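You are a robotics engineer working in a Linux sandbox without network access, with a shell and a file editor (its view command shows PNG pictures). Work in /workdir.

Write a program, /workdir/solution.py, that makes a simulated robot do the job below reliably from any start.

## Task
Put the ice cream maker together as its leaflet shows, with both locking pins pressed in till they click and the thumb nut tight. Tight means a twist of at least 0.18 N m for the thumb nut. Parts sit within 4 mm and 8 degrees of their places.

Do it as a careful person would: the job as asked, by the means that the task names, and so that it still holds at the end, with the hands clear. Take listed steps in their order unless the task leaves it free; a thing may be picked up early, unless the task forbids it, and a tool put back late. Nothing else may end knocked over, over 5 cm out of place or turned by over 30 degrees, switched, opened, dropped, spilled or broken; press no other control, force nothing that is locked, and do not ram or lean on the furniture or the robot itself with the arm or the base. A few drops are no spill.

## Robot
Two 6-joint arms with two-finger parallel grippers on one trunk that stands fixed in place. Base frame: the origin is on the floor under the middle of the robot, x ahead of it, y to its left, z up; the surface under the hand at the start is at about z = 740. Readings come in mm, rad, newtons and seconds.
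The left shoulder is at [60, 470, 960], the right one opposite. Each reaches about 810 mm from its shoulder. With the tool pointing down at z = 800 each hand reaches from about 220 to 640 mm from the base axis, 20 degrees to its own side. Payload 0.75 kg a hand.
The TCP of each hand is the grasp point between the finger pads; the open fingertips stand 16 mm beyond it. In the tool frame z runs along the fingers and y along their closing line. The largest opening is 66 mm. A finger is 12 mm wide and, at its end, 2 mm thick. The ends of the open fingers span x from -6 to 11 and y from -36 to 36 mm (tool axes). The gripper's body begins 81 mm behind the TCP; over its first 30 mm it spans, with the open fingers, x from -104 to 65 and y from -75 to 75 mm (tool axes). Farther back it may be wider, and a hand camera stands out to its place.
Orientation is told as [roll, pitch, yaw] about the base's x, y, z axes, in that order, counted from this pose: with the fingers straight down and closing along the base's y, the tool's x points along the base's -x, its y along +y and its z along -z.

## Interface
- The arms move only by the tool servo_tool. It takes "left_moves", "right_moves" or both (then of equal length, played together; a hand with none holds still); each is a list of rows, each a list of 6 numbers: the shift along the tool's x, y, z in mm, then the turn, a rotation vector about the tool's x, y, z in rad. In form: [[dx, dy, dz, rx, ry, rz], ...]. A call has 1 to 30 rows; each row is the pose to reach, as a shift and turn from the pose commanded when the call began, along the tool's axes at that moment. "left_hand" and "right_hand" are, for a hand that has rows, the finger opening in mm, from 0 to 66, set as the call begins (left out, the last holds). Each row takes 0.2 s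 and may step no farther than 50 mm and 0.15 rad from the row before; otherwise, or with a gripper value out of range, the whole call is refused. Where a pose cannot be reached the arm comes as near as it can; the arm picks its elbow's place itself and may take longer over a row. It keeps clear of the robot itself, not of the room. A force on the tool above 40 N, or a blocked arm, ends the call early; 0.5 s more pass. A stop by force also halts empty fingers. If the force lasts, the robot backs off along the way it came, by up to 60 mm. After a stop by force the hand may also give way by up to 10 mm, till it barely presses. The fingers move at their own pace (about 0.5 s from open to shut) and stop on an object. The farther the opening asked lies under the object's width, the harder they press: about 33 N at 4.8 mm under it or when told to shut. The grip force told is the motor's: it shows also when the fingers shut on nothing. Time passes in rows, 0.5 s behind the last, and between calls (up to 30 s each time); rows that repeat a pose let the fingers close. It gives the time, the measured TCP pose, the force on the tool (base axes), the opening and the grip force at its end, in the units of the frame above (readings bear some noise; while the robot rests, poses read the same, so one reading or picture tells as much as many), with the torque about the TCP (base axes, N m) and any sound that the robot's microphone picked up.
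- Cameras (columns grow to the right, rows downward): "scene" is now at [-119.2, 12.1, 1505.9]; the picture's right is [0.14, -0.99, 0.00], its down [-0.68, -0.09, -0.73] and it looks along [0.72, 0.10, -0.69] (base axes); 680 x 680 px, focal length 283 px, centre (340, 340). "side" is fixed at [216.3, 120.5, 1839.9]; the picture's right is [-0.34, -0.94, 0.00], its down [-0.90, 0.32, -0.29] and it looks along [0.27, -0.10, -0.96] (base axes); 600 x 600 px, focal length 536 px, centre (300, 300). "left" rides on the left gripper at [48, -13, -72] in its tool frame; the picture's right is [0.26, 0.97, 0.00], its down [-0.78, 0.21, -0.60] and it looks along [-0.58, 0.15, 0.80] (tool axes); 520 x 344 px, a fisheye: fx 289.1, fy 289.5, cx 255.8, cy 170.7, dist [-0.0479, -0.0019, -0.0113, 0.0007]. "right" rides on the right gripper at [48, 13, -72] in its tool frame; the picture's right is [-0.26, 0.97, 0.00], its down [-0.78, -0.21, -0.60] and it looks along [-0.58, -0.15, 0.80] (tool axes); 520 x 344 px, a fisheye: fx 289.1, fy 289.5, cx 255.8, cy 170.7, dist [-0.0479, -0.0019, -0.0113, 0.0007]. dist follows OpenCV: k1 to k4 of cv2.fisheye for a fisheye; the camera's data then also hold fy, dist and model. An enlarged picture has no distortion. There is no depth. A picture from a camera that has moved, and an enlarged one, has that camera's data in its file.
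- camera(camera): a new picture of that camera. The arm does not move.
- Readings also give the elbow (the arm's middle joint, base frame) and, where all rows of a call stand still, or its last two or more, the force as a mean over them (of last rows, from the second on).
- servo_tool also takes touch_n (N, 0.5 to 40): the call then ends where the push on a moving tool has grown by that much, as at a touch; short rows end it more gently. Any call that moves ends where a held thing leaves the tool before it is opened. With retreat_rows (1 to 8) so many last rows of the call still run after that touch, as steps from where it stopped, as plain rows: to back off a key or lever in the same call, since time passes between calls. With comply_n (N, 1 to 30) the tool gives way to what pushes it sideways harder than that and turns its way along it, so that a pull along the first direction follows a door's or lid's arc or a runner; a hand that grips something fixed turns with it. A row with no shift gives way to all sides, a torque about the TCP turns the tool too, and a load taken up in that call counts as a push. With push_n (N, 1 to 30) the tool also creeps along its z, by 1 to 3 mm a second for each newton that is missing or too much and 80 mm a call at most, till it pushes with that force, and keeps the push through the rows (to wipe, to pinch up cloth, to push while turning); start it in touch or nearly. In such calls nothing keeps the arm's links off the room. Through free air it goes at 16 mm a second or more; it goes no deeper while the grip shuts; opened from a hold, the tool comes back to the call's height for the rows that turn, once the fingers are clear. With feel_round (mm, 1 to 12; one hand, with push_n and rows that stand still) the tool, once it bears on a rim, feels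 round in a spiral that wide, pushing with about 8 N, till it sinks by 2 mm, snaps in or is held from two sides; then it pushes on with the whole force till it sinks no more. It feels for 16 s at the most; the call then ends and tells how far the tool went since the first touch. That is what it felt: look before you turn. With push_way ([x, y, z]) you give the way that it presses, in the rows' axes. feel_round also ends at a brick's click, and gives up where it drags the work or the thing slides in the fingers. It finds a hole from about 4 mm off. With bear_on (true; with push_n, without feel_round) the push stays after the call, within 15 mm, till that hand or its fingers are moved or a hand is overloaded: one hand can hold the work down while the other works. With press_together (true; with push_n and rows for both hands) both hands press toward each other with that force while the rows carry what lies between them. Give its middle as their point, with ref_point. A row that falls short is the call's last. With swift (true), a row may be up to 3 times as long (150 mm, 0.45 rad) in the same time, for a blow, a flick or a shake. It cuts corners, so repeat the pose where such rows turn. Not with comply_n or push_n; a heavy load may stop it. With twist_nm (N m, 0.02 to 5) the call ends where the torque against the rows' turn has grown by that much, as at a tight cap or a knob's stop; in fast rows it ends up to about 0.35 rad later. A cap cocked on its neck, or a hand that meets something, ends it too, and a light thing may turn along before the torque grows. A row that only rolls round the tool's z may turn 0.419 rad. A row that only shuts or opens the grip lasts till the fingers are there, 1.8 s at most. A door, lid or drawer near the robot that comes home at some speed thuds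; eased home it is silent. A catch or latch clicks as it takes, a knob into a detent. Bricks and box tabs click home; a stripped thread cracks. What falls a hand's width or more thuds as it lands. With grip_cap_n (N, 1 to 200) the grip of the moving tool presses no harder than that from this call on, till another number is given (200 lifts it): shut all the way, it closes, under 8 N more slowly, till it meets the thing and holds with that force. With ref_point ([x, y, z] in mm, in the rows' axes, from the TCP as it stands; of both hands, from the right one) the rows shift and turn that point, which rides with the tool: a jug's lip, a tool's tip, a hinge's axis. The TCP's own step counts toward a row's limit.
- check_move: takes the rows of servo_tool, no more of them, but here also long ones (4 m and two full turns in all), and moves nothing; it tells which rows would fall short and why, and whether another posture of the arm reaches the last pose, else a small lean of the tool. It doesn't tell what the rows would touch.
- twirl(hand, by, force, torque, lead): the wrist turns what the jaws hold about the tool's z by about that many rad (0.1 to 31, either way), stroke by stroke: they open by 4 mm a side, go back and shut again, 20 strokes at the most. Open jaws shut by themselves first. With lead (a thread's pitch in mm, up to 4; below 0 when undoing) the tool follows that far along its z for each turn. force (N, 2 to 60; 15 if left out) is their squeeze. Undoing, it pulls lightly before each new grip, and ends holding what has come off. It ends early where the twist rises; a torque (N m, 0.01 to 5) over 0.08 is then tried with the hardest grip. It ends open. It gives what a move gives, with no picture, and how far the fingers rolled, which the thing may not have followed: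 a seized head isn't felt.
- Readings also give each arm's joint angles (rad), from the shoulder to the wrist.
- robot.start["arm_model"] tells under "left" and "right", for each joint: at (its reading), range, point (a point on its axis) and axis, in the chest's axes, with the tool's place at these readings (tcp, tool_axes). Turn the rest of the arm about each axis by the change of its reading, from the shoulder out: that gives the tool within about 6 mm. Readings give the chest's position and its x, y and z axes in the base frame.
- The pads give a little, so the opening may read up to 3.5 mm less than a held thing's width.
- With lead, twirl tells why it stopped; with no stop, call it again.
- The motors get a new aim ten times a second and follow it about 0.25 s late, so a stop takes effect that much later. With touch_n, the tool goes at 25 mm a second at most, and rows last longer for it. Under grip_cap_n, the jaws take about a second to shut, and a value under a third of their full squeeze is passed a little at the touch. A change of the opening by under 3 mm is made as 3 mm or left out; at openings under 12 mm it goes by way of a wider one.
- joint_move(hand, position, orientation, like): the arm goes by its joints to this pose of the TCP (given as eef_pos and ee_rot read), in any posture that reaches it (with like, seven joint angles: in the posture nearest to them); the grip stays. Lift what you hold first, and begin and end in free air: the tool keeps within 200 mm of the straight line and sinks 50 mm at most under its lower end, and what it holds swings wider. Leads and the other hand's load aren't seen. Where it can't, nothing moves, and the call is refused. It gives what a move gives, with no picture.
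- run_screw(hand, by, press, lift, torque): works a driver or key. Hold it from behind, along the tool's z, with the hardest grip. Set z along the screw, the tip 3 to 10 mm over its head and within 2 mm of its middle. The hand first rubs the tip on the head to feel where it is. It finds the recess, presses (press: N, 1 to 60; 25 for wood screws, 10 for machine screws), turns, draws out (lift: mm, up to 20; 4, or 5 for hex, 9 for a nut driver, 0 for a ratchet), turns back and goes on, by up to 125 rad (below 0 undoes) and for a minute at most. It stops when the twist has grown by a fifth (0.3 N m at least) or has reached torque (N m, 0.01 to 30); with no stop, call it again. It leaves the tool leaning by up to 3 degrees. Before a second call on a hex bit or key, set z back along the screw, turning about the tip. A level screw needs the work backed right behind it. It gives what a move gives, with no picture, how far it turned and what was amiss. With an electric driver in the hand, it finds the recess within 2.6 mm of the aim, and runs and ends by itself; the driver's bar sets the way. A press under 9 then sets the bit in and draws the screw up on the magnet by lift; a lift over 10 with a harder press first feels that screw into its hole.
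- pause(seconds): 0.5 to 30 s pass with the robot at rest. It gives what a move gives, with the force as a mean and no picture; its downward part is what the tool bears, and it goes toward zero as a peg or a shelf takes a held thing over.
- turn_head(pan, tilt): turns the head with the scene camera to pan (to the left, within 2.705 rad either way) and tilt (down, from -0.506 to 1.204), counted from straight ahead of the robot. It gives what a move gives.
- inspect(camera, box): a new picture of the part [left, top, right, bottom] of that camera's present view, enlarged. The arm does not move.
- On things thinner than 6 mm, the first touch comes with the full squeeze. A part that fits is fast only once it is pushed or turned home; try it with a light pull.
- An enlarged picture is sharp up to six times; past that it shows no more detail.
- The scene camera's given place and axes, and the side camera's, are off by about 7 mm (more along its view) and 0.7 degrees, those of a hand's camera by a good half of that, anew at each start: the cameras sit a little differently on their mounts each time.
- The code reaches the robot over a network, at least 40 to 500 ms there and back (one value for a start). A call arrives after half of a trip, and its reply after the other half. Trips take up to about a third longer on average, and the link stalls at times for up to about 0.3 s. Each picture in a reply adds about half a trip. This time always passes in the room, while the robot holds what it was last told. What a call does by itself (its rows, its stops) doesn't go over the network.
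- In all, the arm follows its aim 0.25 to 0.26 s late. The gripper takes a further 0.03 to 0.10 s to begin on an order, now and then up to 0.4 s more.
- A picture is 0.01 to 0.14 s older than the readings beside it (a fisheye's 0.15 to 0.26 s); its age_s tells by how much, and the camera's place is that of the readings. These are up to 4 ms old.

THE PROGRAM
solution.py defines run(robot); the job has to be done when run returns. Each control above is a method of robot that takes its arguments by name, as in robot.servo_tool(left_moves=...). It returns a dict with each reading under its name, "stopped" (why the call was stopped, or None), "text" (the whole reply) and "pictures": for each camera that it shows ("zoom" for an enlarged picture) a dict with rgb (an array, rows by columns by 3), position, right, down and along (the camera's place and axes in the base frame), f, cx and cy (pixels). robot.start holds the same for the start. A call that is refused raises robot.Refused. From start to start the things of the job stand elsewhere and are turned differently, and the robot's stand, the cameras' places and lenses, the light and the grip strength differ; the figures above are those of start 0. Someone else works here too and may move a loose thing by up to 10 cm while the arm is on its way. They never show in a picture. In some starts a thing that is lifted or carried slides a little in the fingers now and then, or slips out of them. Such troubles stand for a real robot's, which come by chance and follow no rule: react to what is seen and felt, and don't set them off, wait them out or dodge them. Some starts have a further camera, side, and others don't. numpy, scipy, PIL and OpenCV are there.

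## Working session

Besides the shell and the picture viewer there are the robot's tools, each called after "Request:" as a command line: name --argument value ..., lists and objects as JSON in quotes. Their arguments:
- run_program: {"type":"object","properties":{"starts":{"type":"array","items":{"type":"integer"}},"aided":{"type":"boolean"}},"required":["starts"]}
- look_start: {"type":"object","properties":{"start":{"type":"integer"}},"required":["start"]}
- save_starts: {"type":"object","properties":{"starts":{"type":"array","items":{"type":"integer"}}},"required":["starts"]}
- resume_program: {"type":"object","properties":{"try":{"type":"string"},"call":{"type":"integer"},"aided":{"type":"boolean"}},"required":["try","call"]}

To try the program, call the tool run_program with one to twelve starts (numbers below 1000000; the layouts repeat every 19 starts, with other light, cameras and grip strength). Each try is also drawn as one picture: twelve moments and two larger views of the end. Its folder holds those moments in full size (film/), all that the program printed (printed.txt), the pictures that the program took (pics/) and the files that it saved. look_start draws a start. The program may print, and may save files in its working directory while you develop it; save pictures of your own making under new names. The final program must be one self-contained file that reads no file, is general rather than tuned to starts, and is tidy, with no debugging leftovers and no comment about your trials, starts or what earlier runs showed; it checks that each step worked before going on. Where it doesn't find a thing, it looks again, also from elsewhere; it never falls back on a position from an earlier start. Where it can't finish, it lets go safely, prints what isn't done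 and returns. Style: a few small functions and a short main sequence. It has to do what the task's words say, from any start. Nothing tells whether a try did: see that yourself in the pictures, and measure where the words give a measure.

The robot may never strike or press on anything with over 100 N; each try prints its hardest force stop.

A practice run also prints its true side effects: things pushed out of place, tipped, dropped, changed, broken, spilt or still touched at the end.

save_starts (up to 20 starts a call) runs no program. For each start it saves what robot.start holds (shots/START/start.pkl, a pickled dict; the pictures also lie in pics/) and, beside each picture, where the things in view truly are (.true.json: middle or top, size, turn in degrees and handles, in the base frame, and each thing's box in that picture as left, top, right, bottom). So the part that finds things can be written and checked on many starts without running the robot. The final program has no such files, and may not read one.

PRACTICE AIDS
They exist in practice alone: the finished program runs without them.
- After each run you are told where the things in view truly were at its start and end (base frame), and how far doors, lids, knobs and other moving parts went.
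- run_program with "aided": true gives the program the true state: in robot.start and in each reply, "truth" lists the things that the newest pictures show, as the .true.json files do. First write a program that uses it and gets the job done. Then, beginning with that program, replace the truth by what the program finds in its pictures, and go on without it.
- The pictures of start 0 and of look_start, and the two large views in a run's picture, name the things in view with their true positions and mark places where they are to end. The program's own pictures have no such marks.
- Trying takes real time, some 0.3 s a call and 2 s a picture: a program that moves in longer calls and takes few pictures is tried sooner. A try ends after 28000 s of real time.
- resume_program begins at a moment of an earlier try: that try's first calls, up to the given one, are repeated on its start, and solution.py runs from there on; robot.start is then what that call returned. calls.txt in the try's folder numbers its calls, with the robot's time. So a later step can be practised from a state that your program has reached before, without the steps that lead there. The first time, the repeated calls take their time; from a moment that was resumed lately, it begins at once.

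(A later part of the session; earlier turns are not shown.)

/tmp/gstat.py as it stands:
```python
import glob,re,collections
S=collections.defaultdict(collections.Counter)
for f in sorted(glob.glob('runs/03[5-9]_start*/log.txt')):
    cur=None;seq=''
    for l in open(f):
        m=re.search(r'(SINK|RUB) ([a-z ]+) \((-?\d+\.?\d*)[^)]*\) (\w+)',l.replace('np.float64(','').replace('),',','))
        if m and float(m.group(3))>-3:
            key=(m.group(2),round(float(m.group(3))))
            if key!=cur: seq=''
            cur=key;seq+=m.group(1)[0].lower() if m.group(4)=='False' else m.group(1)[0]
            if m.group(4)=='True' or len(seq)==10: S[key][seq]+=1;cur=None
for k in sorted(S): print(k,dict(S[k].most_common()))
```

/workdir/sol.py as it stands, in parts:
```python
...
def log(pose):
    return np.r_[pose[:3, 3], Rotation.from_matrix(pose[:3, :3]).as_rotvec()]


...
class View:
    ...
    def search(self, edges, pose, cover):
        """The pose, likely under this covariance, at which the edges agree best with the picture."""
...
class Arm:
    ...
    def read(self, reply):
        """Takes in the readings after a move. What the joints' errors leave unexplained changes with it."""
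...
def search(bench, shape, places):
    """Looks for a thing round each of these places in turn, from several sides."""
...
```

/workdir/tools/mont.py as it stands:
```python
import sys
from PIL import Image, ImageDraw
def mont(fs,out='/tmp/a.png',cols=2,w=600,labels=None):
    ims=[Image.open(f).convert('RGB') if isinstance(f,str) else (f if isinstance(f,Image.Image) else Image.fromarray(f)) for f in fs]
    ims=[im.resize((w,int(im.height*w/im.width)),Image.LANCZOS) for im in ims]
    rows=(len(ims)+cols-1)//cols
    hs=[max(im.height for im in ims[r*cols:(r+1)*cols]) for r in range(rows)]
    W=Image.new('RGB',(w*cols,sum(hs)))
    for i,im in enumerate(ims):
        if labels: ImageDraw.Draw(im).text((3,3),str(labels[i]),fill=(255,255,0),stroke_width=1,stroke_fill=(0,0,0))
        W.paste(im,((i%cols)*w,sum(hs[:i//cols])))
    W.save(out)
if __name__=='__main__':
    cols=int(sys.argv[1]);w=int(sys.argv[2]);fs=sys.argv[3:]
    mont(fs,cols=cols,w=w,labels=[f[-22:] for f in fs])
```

View /workdir/runs/038_start211/film.png

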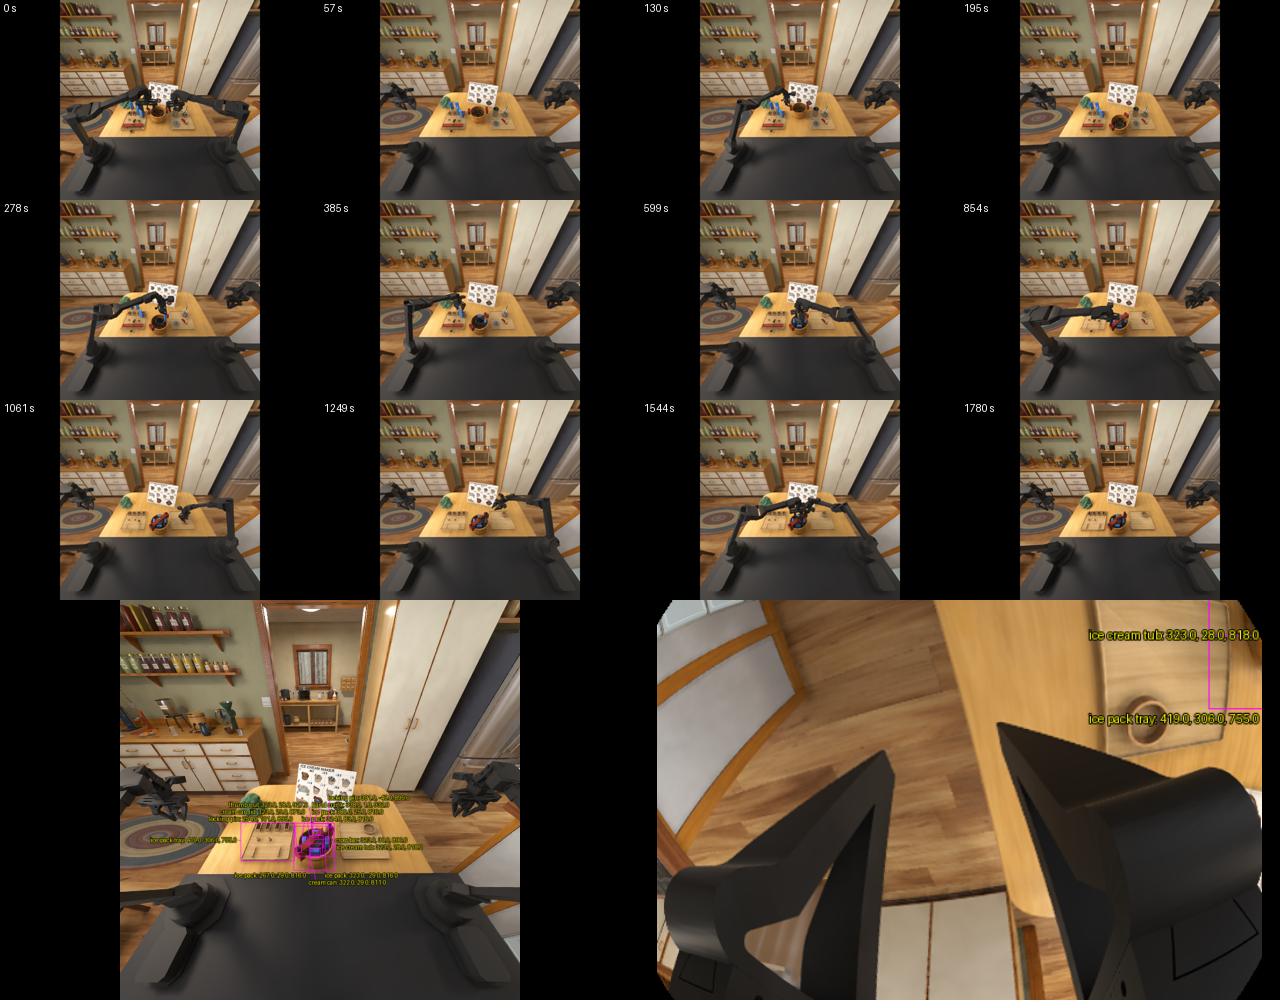

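```bash
cd /workdir; grep -vE "  move|  roll" runs/038_start211/log.txt | awk -F'[][ ]' '$2>=500 && $2<=617' | cut -c1-190 | sed 's/  */ /g' | sed -E 's/^\[([0-9]+) [0-9]+ [0-9]+\]/\1/' | grep -v "tray"
```

```text
509 TEXT servo_tool ["right joints allow a turn about the tool's z of: [2.443, -3.491]", 'heard: snap']
510 CHECKPOINT 12_510 call 510
510 plan right crank [ 413. -267. 745.] cost 2.57 w 19.40 35.40 pitch 0 q [ 0.5 0.5 1.9 0. 0.7 -0. ] [ 1.1 0.7 0.9 0. 1.5 -1.2] 0.1s
512 pic 130 right f538 crank 0.75 [-0.9 1.1 0.3 0.4 -0. 0.2]
512 SIGHT crank tilt 0 
514 pic 131 right f541 crank 0.83 [-0.5 0.4 -1.1 -0.2 0.3 -0.3]
514 SIGHT crank tilt 0 
516 grip right 0 19.50 32.70 [-1.3, -0.1, -1.3]
520 pic 132 right f455 tub 0.74 [-1.2 0.8 0. -0. 0. 0.8]
520 pic 132 right f455 crank 0.69 [ 0.3 1.3 0.8 -0.7 0.6 -1.5]
520 pic 133 scene f1526 tub 0.79 [ 0.8 -0.3 0. -0. -0. -0.3]
520 pic 133 scene f1526 dasher 0.73 [-0.2 -0.3 -0.2 0.4 -0.2 -0.1]
520 pic 133 scene f1526 crank 0.86 [ 0.5 1.3 0.4 -0.2 0.1 -0. ]
520 LOOK crank [ 1.1 2.5 47.3 -1.3 1.1 -1.9] base [ 3.9 -1.3 15.4 -2.6 -0.1 178.1] hand [ 5.3 -0.3 -16.7 -0.9 -0.7 178.4] 
523 pic 134 right f449 tub 0.80 [-0. -0. 0.3 -0. -0. -0.1]
523 pic 134 right f449 crank 0.78 [ 0. 0. -0.3 -0.1 0.2 -0.1]
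523 pic 135 scene f1526 tub 0.80 [ 0.1 0.1 0. -0. -0. -0.1]
523 pic 135 scene f1526 dasher 0.88 [0. 0. 0. 0.1 0.1 0.4]
523 pic 135 scene f1526 crank 0.94 [ 0.2 0.4 0.2 -0.1 0.1 0. ]
523 LOOK crank [ 2.6 1.9 27.1 -0.3 0.2 -0.6] base [ 3.9 -1.5 15.4 -2.7 0.1 178.5] hand [ 5.3 -0.4 -16.7 -1.2 -0.8 178.4] 
525 AIM crank (25.6, 1.2) [-0.1 0.6 25.4 0. -0.2 0. ]
527 SINK crank (17.6,) False [-0.9 2.2 25. 0.7 0.1 0.1]
530 RUB crank (17.6, 1.2) True [-0.1 -1.1 15.3 -0.1 0. -0. ]
535 AIM crank (14, 0.5) [-0.2 -1.6 10.3 -0.2 -0.1 0.2]
536 SINK crank (6,) True [-0.3 -1.3 5. -0.1 -0.1 0.1]
539 SINK crank (-4, 4) False [-1.2 -0.3 1.6 0.1 0.1 0.2]
543 pic 136 right f535 tub 0.68 [-1.1 0.4 0.3 0.1 -0.1 0.5]
543 pic 136 right f535 dasher 0.64 [-1.3 -0.9 1.9 0. -0.2 1. ]
543 pic 136 right f535 crank 0.75 [ 0.5 -0.8 -1.5 2.2 1.1 -0.5]
543 pic 137 scene f1526 tub 0.78 [ 0.7 -0.2 0. -0. 0. -0.1]
543 pic 137 scene f1526 dasher 0.54 [-0. 0.1 0.4 -0.1 0.1 0.4]
543 pic 137 scene f1526 crank 0.99 [ 0.9 -0. 2.9 -2.7 5.1 0.6]
543 LOOK crank [-2.1 -0.7 4.1 -0.3 6.3 0.3] base [ 5. -0.6 17.6 -2.6 0. 179.6] hand 
545 pic 138 right f491 tub 0.69 [-0. -0. -0. 0. -0.1 0.1]
545 pic 138 right f491 dasher 0.60 [-0.1 -0.2 -0. -0.1 0. -0.3]
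545 pic 138 right f491 crank 0.72 [ 1. 0.9 -2.8 0.4 -0.9 0.1]
545 pic 139 scene f1539 tub 0.78 [ 0.1 0.1 0. -0. 0. -0.1]
545 pic 139 scene f1539 dasher 0.55 [-0.4 0.1 -0.1 -0.1 0.1 1.3]
545 pic 139 scene f1539 crank 0.92 [ 0.2 0.1 0.5 -0.1 -0.1 -0.2]
545 LOOK crank [-0.5 0.3 1.5 0.3 5.2 -0.9] base [ 5.7 -0.2 17.4 2.8 0.3 -179.2] hand 
545 SEATED crank [-0.5 0.3 1.5 0.3 5.2 -0.9]
545 CHECKPOINT 13_545 call 545
545 plan left thumb nut [398. 250. 747.] cost 0.98 w 26.40 40.40 pitch 8 q [-0.6 0.5 1.8 0.1 0.8 -2.2] [-1.1 0.6 1.2 0. 1.3 -0.3] 1.3s
548 pic 140 left f695 thumb nut 0.96 [ 0. -0.5 -0.2 -3.1 1. 0. ]
548 SIGHT thumb nut tilt 0 
550 pic 141 left f905 thumb nut 0.98 [ 0.1 0.1 -0.3 0.2 0. -0. ]
550 SIGHT thumb nut tilt 0 
556 grip left 0 26.10 32.80 [-0.1, 1.2, -0.1]
557 TEXT servo_tool ["left joints allow a turn about the tool's z of: [5.236, -0.698]", 'stopped in row 9 (left hand): the held thing left the tool; the commanded pose is now the
557 Trouble: the left arm stopped: stopped in row 9 (left hand): the held thing left the tool; the commanded pose is now the measured one
557 CHECKPOINT trouble_557 call 557
559 grip left 0 0.00 23.60 [0.9, -0.5, 0.1]
564 pic 142 scene f1048 tub 0.84 [ 0. 0. 0. -0. 0. -0.]
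566 CHECKPOINT 13_566 call 566
569 pic 146 left f339 tub 0.98 [-0.6 -0.4 0. 0. -0. 0.1]
571 detect thumb nut 3 1.56 [436. 272. 749.] tilt 3 1.3s
571 pic 145 scene f1462 thumb nut 0.75 [-0.2 0.1 0.2 -1.9 1. 0.8]
571 pic 146 left f339 thumb nut 0.61 [-0.6 -1.2 1.7 -0.5 0.2 0.2]
571 pic 147 left f339 thumb nut 0.81 [-0. 0. 0.1 0.3 0.2 0.1]
571 plan left thumb nut [435. 272. 742.] cost 2.42 w 26.40 40.40 pitch 0 q [-0.5 0.6 1.8 -0. 0.7 0.2] [-1.1 0.7 0.9 -0. 1.5 -0.1] 1.2s
573 pic 148 left f743 thumb nut 0.54 [ 0. 0.3 -0. 0.2 1.2 1.6]
573 SIGHT thumb nut tilt 0 
575 pic 149 left f959 thumb nut 0.60 [ 0.1 -0. -0.1 -0. 0.1 0. ]
575 SIGHT thumb nut tilt 0 
578 grip left 0 26.10 32.80 [-0.1, 1.0, 0.3]
582 pic 150 left f532 tub 0.75 [ 0.2 -0.1 -0.1 -0. 0. -0.3]
582 pic 150 left f532 dasher 0.73 [ 0. 0.1 -0. -0.1 0.1 1.5]
582 pic 150 left f532 thumb nut 0.66 [-0.9 0.4 0.4 -0. -0.1 -0.1]
582 pic 151 scene f1539 tub 0.79 [-0. 0.1 0. -0. -0. -0. ]
582 pic 151 scene f1539 dasher 0.67 [-0.2 0.1 0. 0. 0. 0. ]
582 pic 151 scene f1539 thumb nut 0.72 [ 0.4 0.1 0.1 -0.1 0.1 -0.1]
582 LOOK thumb nut [ 0. -1. 58.6 -0.2 0. -1.6] base [ 6. -0.4 17.4 3. 0.3 -177.7] hand [ -2.7 -0.7 -20.3 -0.2 -0.1 7.2] 
585 pic 152 left f525 tub 0.69 [ 0.1 0.6 -0.4 -0.1 0. -0. ]
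585 pic 152 left f525 thumb nut 0.68 [ 0. 0. -0. 0.1 -0. 0. ]
585 pic 153 scene f1526 tub 0.77 [-0.1 -0.5 0. -0. -0. 0. ]
585 pic 153 scene f1526 dasher 0.62 [-0.1 0.2 0.1 0. 0. 0.3]
585 pic 153 scene f1526 thumb nut 0.62 [-0.2 -0.2 -0.2 0. -0.1 -0. ]
585 LOOK thumb nut [ 3.3 0.1 12.7 0.1 -0.1 -0.2] base [ 6.1 -0.6 17.5 3. 0.3 -177.4] hand [ -2.6 -0.7 -20.4 -0.2 -0.2 7.2] 
590 AIM thumb nut (14, 0.5) [ 0.4 0.2 15.4 0. -0.1 -0. ]
595 SINK thumb nut (6.5,) False [ 2. -0.5 7.2 -0.4 -0.9 -0. ]
597 RUB thumb nut (6.5, 1.2) True [-2.6 -0.1 2.1 0. -0.3 0.1]
600 SINK thumb nut (-4, 4) True [ 1.4 -0.5 -4. -0.2 -0.4 -0.3]
604 pic 154 left f719 tub 0.65 [ 0.1 -0.2 -0.7 -0. 0. -0. ]
604 pic 154 left f719 thumb nut 0.63 [-1. 0.1 1.9 -0.1 5.1 -0.9]
604 pic 155 scene f1539 tub 0.80 [-0.3 -0. 0. -0. -0. 0. ]
604 pic 155 scene f1539 dasher 0.50 [-0. -0. -0. -0. 0. 0.]
604 pic 155 scene f1539 thumb nut 0.64 [-0.1 -0.3 -0.3 0.3 -0.1 0.1]
604 LOOK thumb nut [-0.4 -0.5 -2.1 0. 4.5 -1. ] base [ 6.1 -0.6 17.6 3. 0.3 -177.5] hand 
604 SEATED thumb nut [-0.4 -0.5 -2.1 0. 4.5 -1. ]
604 CHECKPOINT 14_604 call 604
606 pic 156 scene f1526 tub 0.79 [ 0. -0. 0. -0. -0. 0.]
606 plan left crank [318. 11. 908.] cost 606.60 w 22.40 38.40 pitch 80 q [-1. 1.4 0.2 -1.1 3. -1.1] [-1. 1.4 0.2 -1.1 3. -1.1] 0.0s
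606 plan right crank [318. 11. 908.] cost 0.84 w 22.40 38.40 pitch 80 q [ 0.6 0.8 1.4 1.5 1.6 -2.2] [ 0.6 0.8 1.4 1.5 1.6 -2.2] 0.1s
609 pic 157 right f797 tub 0.69 [-3.1 2.6 0.2 -0.2 -0.3 0.6]
609 pic 157 right f797 crank 0.78 [-0.3 -1.1 -0.5 -0.2 -0.2 -1.3]
609 SIGHT crank tilt 7 
611 pic 158 right f789 tub 0.81 [-1.8 0.8 -0.2 -0.1 -0.1 0.1]
611 pic 158 right f789 crank 0.83 [-5.2 1.6 0.6 0.8 -0.1 0.7]
611 SIGHT crank tilt 7 
613 grip right 24.40 24.20 0.10 [0.6, 1.1, -0.8]
616 pic 159 left f565 tub 0.74 [ 2.9 -2. 0.8 0.1 -0.2 -0.2]
616 pic 159 left f565 thumb nut 0.65 [-0.5 -0.1 -0.3 -0.3 -0. 0.2]
616 pic 160 scene f1526 tub 0.79 [ 1.2 -0.4 0. -0. 0. -0.1]
616 pic 160 scene f1526 dasher 0.48 [-0. -0. 0. 0. -0. -0.]
616 pic 160 scene f1526 thumb nut 0.61 [ 0. 0.2 0.2 -0. -0. 0. ]
616 LOOK thumb nut [-0.3 -0.5 -2.1 -0.3 4.5 0.4] base [ 6.3 -0.5 17.5 3. 0.3 -178.8] hand 
```

```bash
cd /workdir/runs/038_start211; python3 ../../tools/mont.py 3 520 v134.jpg v136.jpg v138.jpg v152.jpg v154.jpg v158.jpg v188.jpg v189.jpg v190.jpg; grep -E "LOOK (dasher|lid|cross bar)|SEATED" log.txt | cut -c1-170 | sed 's/  */ /g' | tail -22
```

```text
[135 311 1297] SEATED ice pack [-1.5 1.8 0. 0.1 -0.2 0.6]
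[169 375 1538] SEATED ice pack [-1.8 -3. -0.4 -0.5 0.1 -0.5]
[197 427 1721] SEATED ice pack [-0.2 -0.3 1.3 0.1 -0.1 0.1]
[228 483 1899] SEATED ice pack [ 0.6 1.6 -0.9 0.6 0. 0.6]
[241 515 2000] LOOK dasher [ -1. 3.1 137.5 -0.2 0.2 -0.1] base [318.3 9.1 740.1 -0.2 0. 132.9] hand [ -38.6 0.1 -138.3 -12.6 12.9 -89.1] 
[244 519 2017] LOOK dasher [ 0.8 1.7 111.3 -0.3 -0.3 -0.3] base [318.2 9. 740.1 -0.2 0. 133. ] hand [ -38.6 0. -138.4 -12.6 12.9 -89.1] 
[254 535 2077] LOOK dasher [ 2.5 1.5 34.2 0.8 -0.4 -0.1] base [318.2 8.8 740.1 -0.2 0. 133. ] hand [ -37.7 -0.3 -138.7 -12.4 12.4 -89.2] 
[269 559 2171] LOOK dasher [-0.3 1.8 -1.3 0.1 0.1 0.8] base [318.2 8.9 740.2 -0.2 0. 133. ] hand 
[269 559 2171] SEATED dasher [-0.3 1.8 -1.3 0.1 0.1 0.8]
[280 584 2254] LOOK lid [ 1.2 1. 87.1 -0.8 -0.5 0.5] base [ 2.5 0.3 17.8 1.5 1.3 -179.5] hand [ -2.6 -0.2 -27.1 0.2 -0.3 -120.3] 
[283 589 2274] LOOK lid [ 2.3 1. 73.2 -0.5 -0.2 -0.7] base [ 3.3 0. 16.2 2.7 2.1 -178.7] hand [ -6. -0.5 -29.1 0.7 -0.8 -120.3] 
[293 604 2334] LOOK lid [-1.4 -1.3 8.7 -6.5 0.1 0.1] base [318. 8.5 740.2 -0.2 -0. 132.9] hand [ -6.1 0.4 -26. -3.6 5.6 -120.2] 
[309 630 2457] LOOK lid [ 0.3 0.7 0.2 0. -0.3 -0.1] base [318.3 8.7 740.2 -0.1 -0. 132.8] hand 
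[309 630 2457] SEATED lid [ 0.3 0.7 0.2 0. -0.3 -0.1]
[322 670 2580] LOOK cross bar [ 3.2 5.5 57.2 0.6 0.5 2.1] base [ 4. -1.2 15.4 -2.6 -0.4 178.9] hand [ -4.7 -0.4 -19.9 1.8 8.1 -0.1] 
[325 674 2601] LOOK cross bar [ 0.5 -0.7 45.4 0.2 0.2 0.9] base [ 4. -1. 15.7 -2.9 -0.7 178.1] hand [ -4.7 -0.4 -19.9 1.7 8. -0.1] 
[353 717 2830] LOOK cross bar [ 1.8 -0.5 0.3 0.1 0.2 -0. ] base [318.1 8.5 740.1 -0.2 -0. 132.8] hand 
[353 717 2830] SEATED cross bar [ 1.8 -0.5 0.3 0.1 0.2 -0. ]
[412 845 3365] SEATED locking pin [-0. 1.1 6.6 0.7 -0.6 0.2]
[489 1005 4059] SEATED locking pin [-0.2 0.2 5.8 -0.1 0.1 0.1]
[545 1107 4509] SEATED crank [-0.5 0.3 1.5 0.3 5.2 -0.9]
[604 1231 4921] SEATED thumb nut [-0.4 -0.5 -2.1 0. 4.5 -1. ]
```

View /tmp/a.png

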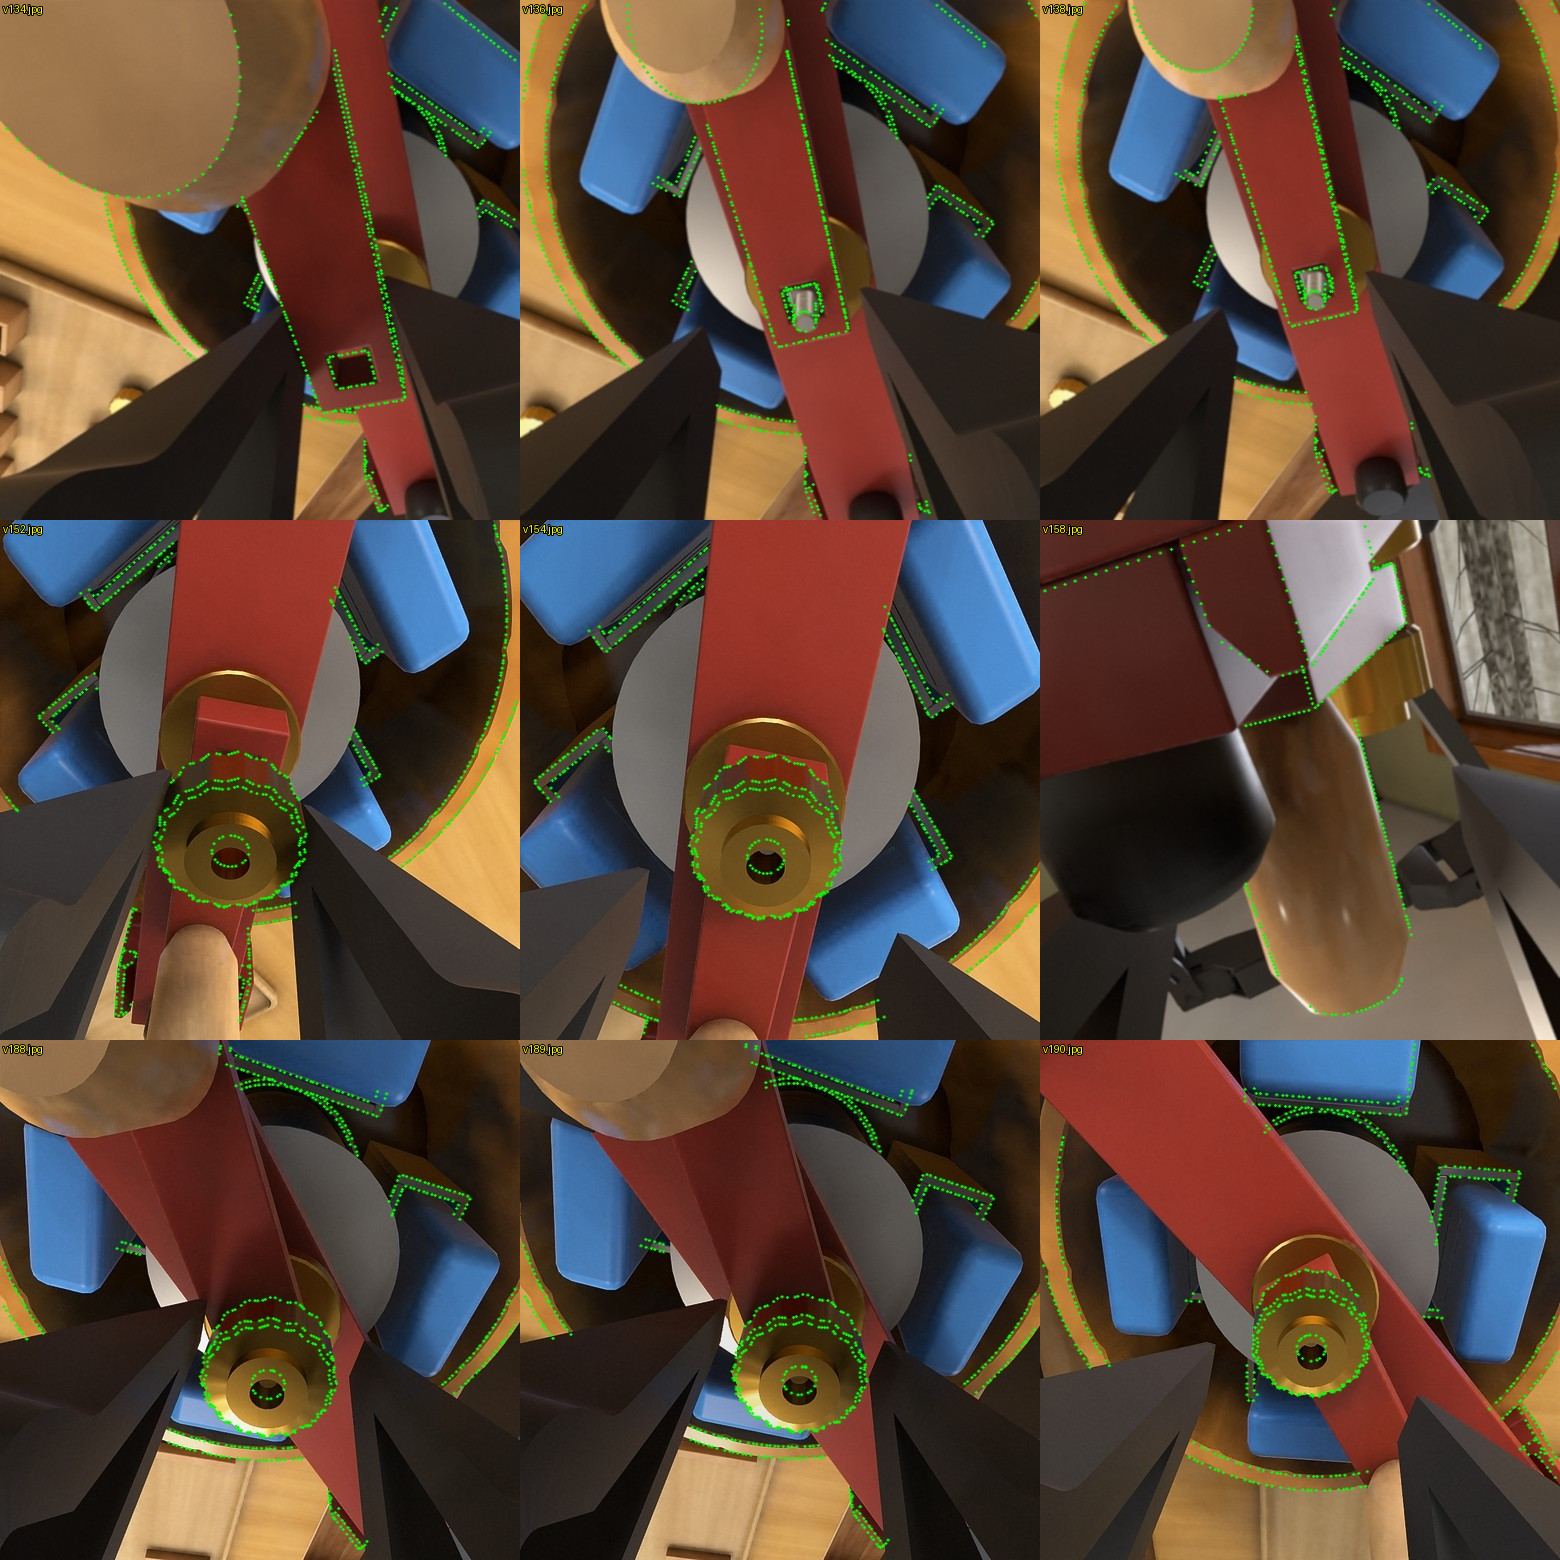

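```bash
cd /workdir; cat > /tmp/slips.py <<'E'
import glob,re
for f in sorted(glob.glob('runs/03[1-9]_start*/log.txt')):
    L=open(f).read().split('\n');last=None;mv=None
    for i,l in enumerate(L):
        m=re.search(r'plan \w+ ([a-z ]+) \[',l)
        if m: last=m.group(1)
        if '  move' in l: mv=re.sub(' +',' ',l[l.index('move'):l.index('err')])
        if 'Trouble:' in l and ('left the tool' in l or 'slipped' in l):
            nx=[re.sub(' +',' ',x[x.index(']')+2:])[:60] for x in L[i:i+150] if ('detect '+last) in x][:3]
            print(f[5:18],l.split()[0][1:],last,re.search(r'row \d+|$',l).group(0),'| after',mv,'|',nx)
E
python3 /tmp/slips.py; grep -vE "  pic|  roll" runs/038_start217/log.txt | awk -F'[][ ]' '$2>=468 && $2<=500' | cut -c1-190 | sed 's/  */ /g' | sed -E 's/^\[([0-9]+) [0-9]+ [0-9]+\]/\1/'
```

```text
031_start137/ 515 thumb nut row 6 | after move left 1 [542. 214. 762.]  | ['detect thumb nut 3 1.52 [548. 221. 751.] tilt 41 1.0s']
035_start155/ 1065 crank row 3 | after move left 1 [314. -5. 941.]  | []
035_start157/ 39 tub row 28 | after move left 1 [512. 180. 892.]  | ['detect tub 1 0.78 [383. 49. 818.] tilt 0 0.8s']
035_start158/ 727 crank row 5 | after move left 1 [310. 6. 937.]  | []
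035_start158/ 814 crank row 11 | after move left 1 [333. -8. 939.]  | []
035_start162/ 41 tub row 25 | after move right 1 [522. -77. 891.]  | ['detect tub 1 0.71 [407. 2. 818.] tilt 0 0.8s']
035_start162/ 306 lid row 8 | after move right 1 [ 368. -196. 775.]  | ['detect lid 3 2.50 [ 365. -195. 758.] tilt 0 1.2s']
035_start164/ 688 crank row 1 | after move left 1 [309. 14. 940.]  | []
035_start164/ 739 crank row 3 | after move left 2 [308. 12. 940.]  | []
035_start164/ 792 crank row 4 | after move left 1 [308. 7. 940.]  | []
035_start164/ 844 crank row 3 | after move left 1 [306. 8. 939.]  | []
035_start164/ 893 crank row 3 | after move left 1 [293. 11. 941.]  | []
035_start164/ 936 crank row 3 | after move left 1 [293. 11. 940.]  | []
035_start164/ 975 crank row 3 | after move left 1 [292. 11. 941.]  | []
035_start164/ 1014 crank row 3 | after move left 2 [293. 11. 940.]  | []
035_start165/ 553 crank row 11 | after move left 1 [316. 9. 939.]  | []
035_start165/ 658 crank row 4 | after move left 1 [305. 19. 939.]  | []
035_start166/ 962 crank row 9 | after move left 1 [301. -5. 938.]  | []
036_start171/ 149 ice pack row 6 | after move left 1 [543. 265. 870.]  | ['detect ice pack 3 2.57 [542. 266. 806.] tilt 0 3.0s', 'detect ice pack 3 2.67 [540. 264. 808.] tilt 1 2.5s']
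036_start171/ 199 ice pack row 8 | after move left 3 [541. 263. 869.]  | ['detect ice pack 3 2.67 [540. 264. 808.] tilt 1 2.5s']
036_start175/ 417 locking pin row 14 | after move left 5 [490. 333. 815.]  | ['detect locking pin 3 2.25 [476. 301. 753.] tilt 72 1.9s']
036_start182/ 39 tub row 29 | after move left 4 [511. 179. 892.]  | ['detect tub 1 0.73 [368. 42. 822.] tilt 0 1.4s']
036_start187/ 282 cross bar row 5 | after move left 4 [336. 306. 814.]  | ['detect cross bar 3 2.86 [338. 310. 765.] tilt 1 1.7s']
036_start187/ 543 thumb nut row 8 | after move left 1 [429. 265. 766.]  | ['detect thumb nut 3 1.93 [431. 261. 755.] tilt 1 1.7s']
037_start171/ 1270 crank row 6 | after move right 5 [ 499. -226. 806.]  | ['detect crank 3 2.60 [ 487. -224. 775.] tilt 1 1.4s']
037_start195/ 40 tub row 25 | after move left 1 [512. 177. 893.]  | ['detect tub 1 0.70 [400. 66. 815.] tilt 0 0.7s']
037_start200/ 38 tub row 27 | after move right 4 [522. -77. 893.]  | ['detect tub 1 0.73 [395. 0. 818.] tilt 0 1.1s']
038_start211/ 557 thumb nut row 9 | after move left 1 [400. 251. 767.]  | ['detect thumb nut 3 1.56 [436. 272. 749.] tilt 3 1.3s']
038_start214/ 37 tub row 26 | after move left 4 [512. 174. 893.]  | ['detect tub 1 0.72 [388. 61. 818.] tilt 0 0.8s']
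038_start220/ 38 tub row 20 | after move left 3 [511. 180. 893.]  | ['detect tub 1 0.74 [362. 25. 819.] tilt 0 0.8s']
038_start224/ 355 locking pin row 8 | after move left 5 [548. 401. 819.]  | ['detect locking pin 5 3.76 [442. 318. 756.] tilt 86 3.5s', 'detect locking pin 5 2.85 [482. 403. 762.] tilt 86 3.8s']
038_start225/ 235 lid row 5 | after move right 4 [ 361. -179. 817.]  | ['detect lid 3 2.52 [ 361. -183. 759.] tilt 0 0.9s']
038_start225/ 541 thumb nut row 8 | after move left 1 [428. 266. 767.]  | ['detect thumb nut 3 1.90 [431. 269. 755.] tilt 3 1.0s']
468 LOOK locking pin [-0.2 3.7 9.6 2.3 -0.3 -0. ] base [317.5 -10.3 739.8 -0. 0.1 83.3] hand 
469 move right 3 [ 313. -112. 949.] err [ 0.3 -1.7 -1.4] w 0.00
470 move right 1 [ 312. -112. 950.] err [-0.8 -1.7 -1.2] w 0.00
471 move right 1 [ 314. -110. 944.] err [ 1. 0.7 -1.2] w 0.00
472 move right 1 [ 313. -110. 944.] err [-0.1 -0.2 -2.1] w 0.00
473 move right 1 [ 314. -109. 943.] err [1.1 0.8 1. ] w 0.00
484 TEXT servo_tool ["right joints allow a turn about the tool's z of: [1.745, -4.363]", 'heard: snap', 'stops so far: 1, the hardest at 40 N', 'stopped in row 3 (right hand): the
484 Trouble: the right arm stopped: stopped in row 3 (right hand): the force on the tool passed its limit at 40 N (the readings are from after the stop); the commanded pose is now
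484 CHECKPOINT trouble_484 call 484
486 move right 1 [ 312. -111. 934.] err [0.1 0.5 0.4] w 10.10
487 move right 5 [ 300. -108. 987.] err [1. 1.2 5.2] w 10.10
488 move right 21 [ 299. -560. 1078.] err [-1.6 -0.2 -2.5] w 10.10
492 CHECKPOINT 11_492 call 492
492 CHECKPOINT 12_492 call 492
492 plan right crank [ 323. -443. 747.] cost 2.16 w 19.40 35.40 pitch 0 q [0.1 0.3 2.4 0. 0.5 1.8] [ 1.1 0.6 1.1 0. 1.4 -0.4] 0.1s
493 move right 17 [ 324. -437. 813.] err [ 0.1 1.1 -1.7] w 35.00
494 SIGHT crank tilt 0 
495 move right 3 [ 323. -438. 788.] err [-0.7 -0.9 -0.5] w 35.00
496 SIGHT crank tilt 1 
497 move right 4 [ 325. -436. 767.] err [ 2.2 -0.1 0.6] w 35.00
498 move right 1 [ 321. -437. 766.] err [-2.5 -1.2 -0.3] w 35.00
499 move right 1 [ 323. -437. 766.] err [-0.4 -0.4 0.2] w 35.00
500 grip right 0 19.20 32.70 [0.6, 0.9, -0.1]
```

```bash
cd /workdir; sed -i 's/03\[3-9\]/038/' /tmp/pinstat.py /tmp/pinstat2.py; sed -i 's/03\[5-9\]/038/' /tmp/gstat.py; python3 /tmp/gstat.py; python3 /tmp/pinstat.py | cut -c1-130; for s in 209 211 213 214 215 216 217 218 220 223 224 225; do echo $s $(grep -c snap runs/038_start$s/log.txt) $(grep -E "heard" runs/038_start$s/log.txt | grep -oE "heard: [a-z, ]+" | sort | uniq -c | tr '\n' ' '); done
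```

```text
('can', 26) {'S': 10, 'sR': 2}
('can', 67) {'S': 12}
('crank', 6) {'S': 11, 'sR': 1}
('crank', 18) {'S': 10, 'sR': 2}
('cross bar', 4) {'S': 12}
('cross bar', 15) {'S': 12}
('cross bar', 25) {'S': 12}
('cross bar', 37) {'S': 12}
('dasher', 22) {'S': 12}
('dasher', 107) {'S': 12}
('ice pack', 63) {'S': 47, 'sR': 2}
('lid', 2) {'S': 12}
('lid', 40) {'S': 12}
('lid', 50) {'S': 12}
('lid', 62) {'S': 12}
('locking pin', 13) {'S': 20, 'srsrS': 2, 'sR': 1, 'srS': 1}
('locking pin', 23) {'S': 19, 'sR': 3, 'srS': 1, 'srsrsR': 1}
('thumb nut', 6) {'S': 10, 'sR': 2}
0 209 S          [-1.1 -1. 11.7 0.                   [ 0.3 0.3 14 [-0.6 0.9 1.1 -1.2 1.4 -1.2] 70
0 209 srsrS      [-0.8 0.8 13.6 0. [-2.5 0.6 12.8 0. [ 0.7 0.5 14 [-1.7 0.6 1.7 1.3 1.4 -2.3] 70
2 211 S          [-2.2 0.2 11.9 0.                   [ -2.2 0.5 1 [-0.7 0.3 2.3 -1.9 1. -0.6] 70
2 211 sR         [ 1.3 -0.5 24.8 - [-1.4 0.9 10.7 0. [ 0.4 0.5 14 [-0.7 1. 0.9 -1.3 1.3 1.8] 70
4 213 S          [-0.2 0.2 12.2 -0                   [ -0.5 0. 14 [-1.6 0.6 1.7 1.4 1.2 -2.2] 70
4 213 S          [-0.3 0.5 11. -0.                   [ -0.7 -0.1  [-0.6 0.8 1.3 -1.3 1.2 -1.1] 70
5 214 S          [-0.9 2.2 11.3 0.                   [ -1.8 0.7 1 [-1.6 0.5 1.8 1.2 1.5 -2.3] 70
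5 214 srS        [-1.7 0.2 13.4 0. [-1.2 0.4 12.6 0. [ -0.6 0.5 1 [-0.7 1. 1. -1.3 1.3 1.8] 70
6 215 S          [ 1.2 0.1 11.2 -0                   [ 0.9 -0.9 1 [-0.6 0.8 1.3 -1.3 1.3 -1.1] 70
6 215 srsrS      [-1. -0.8 13.7 -0 [-0. -1.6 12.7 -0 [ 0. -0.6 14 [-1.7 0.5 1.8 1.4 1.3 -2.3] 70
7 216 S          [ 0.5 -1.3 11.9 -                   [ 2.7 0.9 14 [-0.5 0.5 1.9 -1.3 1.3 -0.8] 70
7 216 S          [ 0.7 0.8 11.8 0.                   [ 0.6 -0.7 1 [-1.4 0.9 1.1 1.3 1.2 -1.9] 70
8 217 S          [-1. 0. 12.1 -0.                    [ -0.8 -1.4  [-0.5 0.6 1.7 -1.2 1.4 -0.8] 70
8 217 S          [ 0.6 -0.1 11.9 0                   [ -0.6 -0.5  [-1.4 0.8 1.3 1.5 1. -2. ] 70
9 218 S          [-0.1 -0.1 12.4 -                   [ 0.8 0.5 14 [-0.5 0.7 1.7 -1.5 1.6 2.5] 90
9 218 S          [-0.5 -0.4 9.7 -0                   [ -0. -0.4 1 [-1.4 0.7 1.4 1.3 0.9 1.3] 60
11 220 S          [ 1.3 0.1 12.5 0.                   [ -2.2 -0.6  [-0.6 0.6 2.2 -1.8 1.5 -0.4] 90
11 220 S          [ 0.6 -2.8 11.8 -                   [ 0.8 -0.1 1 [-1.4 0.8 1.1 1.2 1.1 1.4] 60
14 223 S          [-0.3 -2.6 10.9 -                   [ -1.1 -0.6  [-1.2 0.5 1.8 1.2 1.1 1. ] 60
14 223 S          [-0.3 0.9 12.6 -0                   [ 0.1 -0.2 1 [-1.2 0.9 1. 1.1 0.9 1.6] 60
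15 224 S          [ 1.9 0.1 10.3 -0                   [ -2.3 -0.4  [-0.6 0.5 1.9 -1.3 1.4 -0.7] 70
15 224 S          [-0. -0.1 12.4 -0                   [ -0.3 0.3 1 [-0.8 1. 0.9 -1.3 1.3 1.8] 70
16 225 S          [ 0.1 0.3 12.6 0.                   [ -0.8 0.5 1 [-0.6 0.9 1.3 -1.6 1.2 -1. ] 80
16 225 S          [ 0.7 1.5 11.5 0.                   [ -0. 0.3 14 [-0.9 0.3 2.3 -2. 0.9 -0.5] 70
209 2 2 heard: snap
211 2 2 heard: snap
213 2 2 heard: snap
214 2 2 heard: snap
215 2 2 heard: snap
216 2 2 heard: snap
217 2 2 heard: snap
218 2 2 heard: snap
220 2 2 heard: snap
223 2 2 heard: snap
224 2 2 heard: snap
225 2 2 heard: snap
```

```bash
cd /workdir; for f in runs/03[78]_start*/log.txt; do echo $(echo $f | cut -c6-17) $(grep -m1 "LOOK lid" $f | grep -oE "base \[[^]]*\]") $(grep -m1 "LOOK crank" $f | grep -oE "base \[[^]]*\]") $(grep "LOOK thumb nut" $f | tail -1 | grep -oE "base \[[^]]*\]") $(grep "SEATED thumb" $f | tail -1 | grep -oE "nut \[[^]]*\]"); done; grep -vE "  move|  roll" runs/038_start211/log.txt | awk -F'[][ ]' '$2>=266 && $2<=326' | grep -E "dasher|LOOK" | cut -c1-150 | sed 's/  */ /g'
```

```text
037_start171 base [ 1.7 -1.5 18.3 -0.4 -0.1 179.2] base [ -2.3 -1. 17. 2.5 -0.6 179. ] base [ -1.4 -1.5 17.3 0.7 0.4 176.6] nut [ 0.3 -0.6 6. 0.1 0.4 0.1]
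037_start190 base [-0.6 -0.4 18.3 0.2 -0.2 0.2] base [-0.5 -0.3 18.3 0.3 -0.2 0.2] base [-0.3 -0.5 17.4 0.3 0.3 0.8] nut [ 0.3 0.5 5.6 0.1 -0. 2.2]
037_start191 base [-0.3 -0.1 18.4 0. -0.2 -0.8] base [ 0.7 0.2 18.6 0.4 -0.7 -1.4] base [ 2.1 -1.2 17.5 -0. -0.9 -4.7] nut [1.3 0.3 5.6 0.5 0.4 0.1]
037_start193 base [ -3.6 -1.1 17.4 2.2 -0.7 180. ] base [ -4.9 -0.4 16.4 2.7 -0.6 178.5] base [ -4.4 -0.6 17.3 -2. 0.8 -179.5] nut [ 1.4 1. 5.4 -1. 0.6 -3.1]
037_start195 base [ 0.8 -2.1 18. -0. -0.1 179.4] base [ 0.7 -1.6 17.3 0.1 0.6 178.3] base [ 1. -1.5 17. 0.1 0.8 179.9] nut [-0.8 -0.9 5.5 0.6 -0.7 -0.1]
037_start196 base [-0.9 -1. 18.4 -0.1 0.1 -0.3] base [-2. -1.7 18.1 -0.6 0.9 -2.4] base [-1.1 -2.8 17.9 -0.6 0.8 -0.8] nut [ 0.3 1.6 5.6 -0.5 -0.5 0.1]
037_start199 base [ 1.7 1.9 19.5 -0.5 0.2 179.4] base [ 2.1 0.4 17.9 -0.7 0.2 179.7] base [ 2.5 0.6 18.4 0.7 -0.4 -175.3] nut [-0.3 1.2 5.1 0.4 -0.4 0.1]
037_start200 base [ 1. -0.4 18.3 -0.3 -0.1 -0.8] base [ 1.3 -0.4 18.1 -0.1 -0.3 -0.4] base [ 1.6 0.6 18.2 0.1 -0.2 0.7] nut [-1. 0.3 5.2 0.1 0. 0.1]
037_start202 base [-0.3 -1.1 17.2 0. -0.3 0.8] base [-0.4 -1.1 17.2 0.1 -0.3 0.6] base [-1.5 -1.5 17.7 -0.1 0.3 1. ] nut [-0.1 -0.3 5.5 -0.2 0. -0.6]
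037_start203 base [-0.6 -1.1 18.4 -0.1 0. -0.4] base [-2.3 -1.9 18. -0.7 0.8 0.1] base [-1.6 -1.7 17.8 -0.5 1.1 1.7] nut [ 1.7 -1.2 4.9 0.5 0.9 1.7]
037_start204
037_start207 base [ -0.4 -0.8 18.1 -0.1 -0.1 -179.8] base [ -0. 0.2 17.2 0.2 0.4 -179.1] base [ 1.2 -0.5 17.8 0.1 0.1 -177.8] nut [ 1. -1. 5.9 0. -0.1 0.5]
038_start209 base [ -0.8 -0.9 17.9 -0.3 -0. 179.8] base [ -0.6 -0.7 17.9 -0.4 -0.2 179.8] base [ 0.1 -0.5 17.2 -0.1 0.1 -179.5] nut [-0.3 -0.1 5.4 0.1 0.2 -0.1]
038_start211 base [ 2.5 0.3 17.8 1.5 1.3 -179.5] base [ 3.9 -1.3 15.4 -2.6 -0.1 178.1] base [ 5.7 -0.6 17.8 -2.9 -0.4 171.3] nut [-0.4 -0.5 -2.1 0. 4.5 -1. ]
038_start213 base [ 1.2 -1.6 17.4 -0.1 0.1 -0.2] base [ 2.4 -1.8 16.6 -0.5 -0.6 -1.3] base [ 2.8 -2.6 18.2 -0.6 -0.6 -1.6] nut [-0.7 1.3 4.2 0.8 -0.6 -0.4]
038_start214 base [ 2. -1.4 18. 0.4 0.3 -180. ] base [ 1.9 -1.3 17.1 1.4 -0.2 -179.9] base [ 1.8 -1.6 17.2 1.5 -0.1 -180. ] nut [ 0.5 -0.7 5.2 -0.1 -0. -0.2]
038_start215 base [ 0.2 -0.4 18.5 0. -0.1 -0. ] base [-0.6 -0. 18.1 -0.1 0.2 -1.5] base [-1.8 -0.2 18.1 -0.1 1. -1.9] nut [-2.3 -0.5 4.4 0.2 -0.5 -0. ]
038_start216 base [ -1.9 -0.3 18.1 0. -0. 179.3] base [ -1.6 -0.2 17.4 -0.8 0.1 -179.6] base [ -0.8 0.2 17.5 -0.7 -0.1 -177.3] nut [-0.7 0. 6.2 0.5 0.1 -0.4]
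038_start217 base [ 1.5 -0.4 18.4 -0.3 0.3 -178.7] base [ 4. 0.8 17.7 -1.8 -0.4 179.7] base [ 3.6 -0.3 17.8 1.6 0. -176.2] nut [ 0.5 -0.3 6.2 -1.1 0.2 0.3]
038_start218 base [-1.5 -0.1 18.3 0.3 0.1 0.5] base [-2.8 2.2 17.8 0.9 0.8 -0.2] base [-2.9 2.1 17.6 0.6 0.8 0.8] nut [-0.9 -0.5 6.1 0.8 -0.4 -0. ]
038_start220 base [ 1.8 -2.2 17.5 0.1 -0.2 0.7] base [ 1.5 -2.6 17.3 -0.5 -0.3 1.6] base [ 1. -2.8 16.7 -0.5 -0.4 3.7] nut [-0.1 -0.3 7.1 -0.1 0.4 0.4]
038_start223 base [ -0. 0.3 18. -0.1 0.3 -178.9] base [ 0.9 1. 17.9 0.4 1.1 -176.4] base [ 0.8 1.5 17.3 0.3 1.2 -175.6] nut [ 1.4 -0.7 5.5 0.4 0. 0.5]
038_start224 base [ 1.2 -1.9 18.2 0.2 1.2 179.7] base [ 2.4 0.3 18.2 -1. -0.1 176. ] base [ 1.6 2.1 16. -1.3 -1. 178. ] nut [ 0.1 -0.5 6. 1.1 0. 0.6]
038_start225 base [ 2.9 -0.4 18.7 0.8 0.8 -180. ] base [ 3.8 -1.6 17.9 1.6 -0.6 -178.6] base [ 3.9 -1.4 17.8 2. -0.5 -179.8] nut [-1.3 0.4 5.1 0.7 1.2 0.6]
[269 559 2171] pic 81 right f548 dasher 0.74 [ 0.5 -0.8 -0.2 -0.6 -0.1 0.9]
[269 559 2171] pic 82 scene f1539 dasher 0.89 [0.1 0.1 0.3 0.1 0. 0. ]
[269 559 2171] LOOK dasher [-0.3 1.8 -1.3 0.1 0.1 0.8] base [318.2 8.9 740.2 -0.2 0. 133. ] hand 
[269 559 2171] SEATED dasher [-0.3 1.8 -1.3 0.1 0.1 0.8]
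[280 584 2253] pic 85 right f468 dasher 0.65 [-0.9 -0.8 -0.1 -0.4 1.2 -2.6]
[280 584 2254] pic 86 scene f1526 dasher 0.86 [ 0. 0. 1.5 -0.3 -0.4 2.3]
[280 584 2254] LOOK lid [ 1.2 1. 87.1 -0.8 -0.5 0.5] base [ 2.5 0.3 17.8 1.5 1.3 -179.5] hand [ -2.6 -0.2 -27.1 0.2 -0.3 -120
[283 589 2273] pic 87 right f468 dasher 0.63 [-0. 1.6 -0.3 -0.9 0.5 1.2]
[283 589 2274] pic 88 scene f1539 dasher 0.80 [ 0.5 -0.6 -1.3 0.3 0.2 -0.4]
[283 589 2274] LOOK lid [ 2.3 1. 73.2 -0.5 -0.2 -0.7] base [ 3.3 0. 16.2 2.7 2.1 -178.7] hand [ -6. -0.5 -29.1 0.7 -0.8 -120
[293 604 2334] LOOK lid [-1.4 -1.3 8.7 -6.5 0.1 0.1] base [318. 8.5 740.2 -0.2 -0. 132.9] hand [ -6.1 0.4 -26. -3.6 5.6 -120.2] 
[309 630 2457] LOOK lid [ 0.3 0.7 0.2 0. -0.3 -0.1] base [318.3 8.7 740.2 -0.1 -0. 132.8] hand 
[322 670 2580] pic 96 scene f1526 dasher 0.91 [-0.8 -0.4 -0.6 1.1 -0. -2.3]
[322 670 2580] LOOK cross bar [ 3.2 5.5 57.2 0.6 0.5 2.1] base [ 4. -1.2 15.4 -2.6 -0.4 178.9] hand [ -4.7 -0.4 -19.9 1.8 8.1 -0.1] 
[325 674 2601] pic 98 scene f1526 dasher 0.90 [ 0.4 0.1 0.2 -0.2 0.2 -0.9]
[325 674 2601] LOOK cross bar [ 0.5 -0.7 45.4 0.2 0.2 0.9] base [ 4. -1. 15.7 -2.9 -0.7 178.1] hand [ -4.7 -0.4 -19.9 1.7 8. -0.1] 
```

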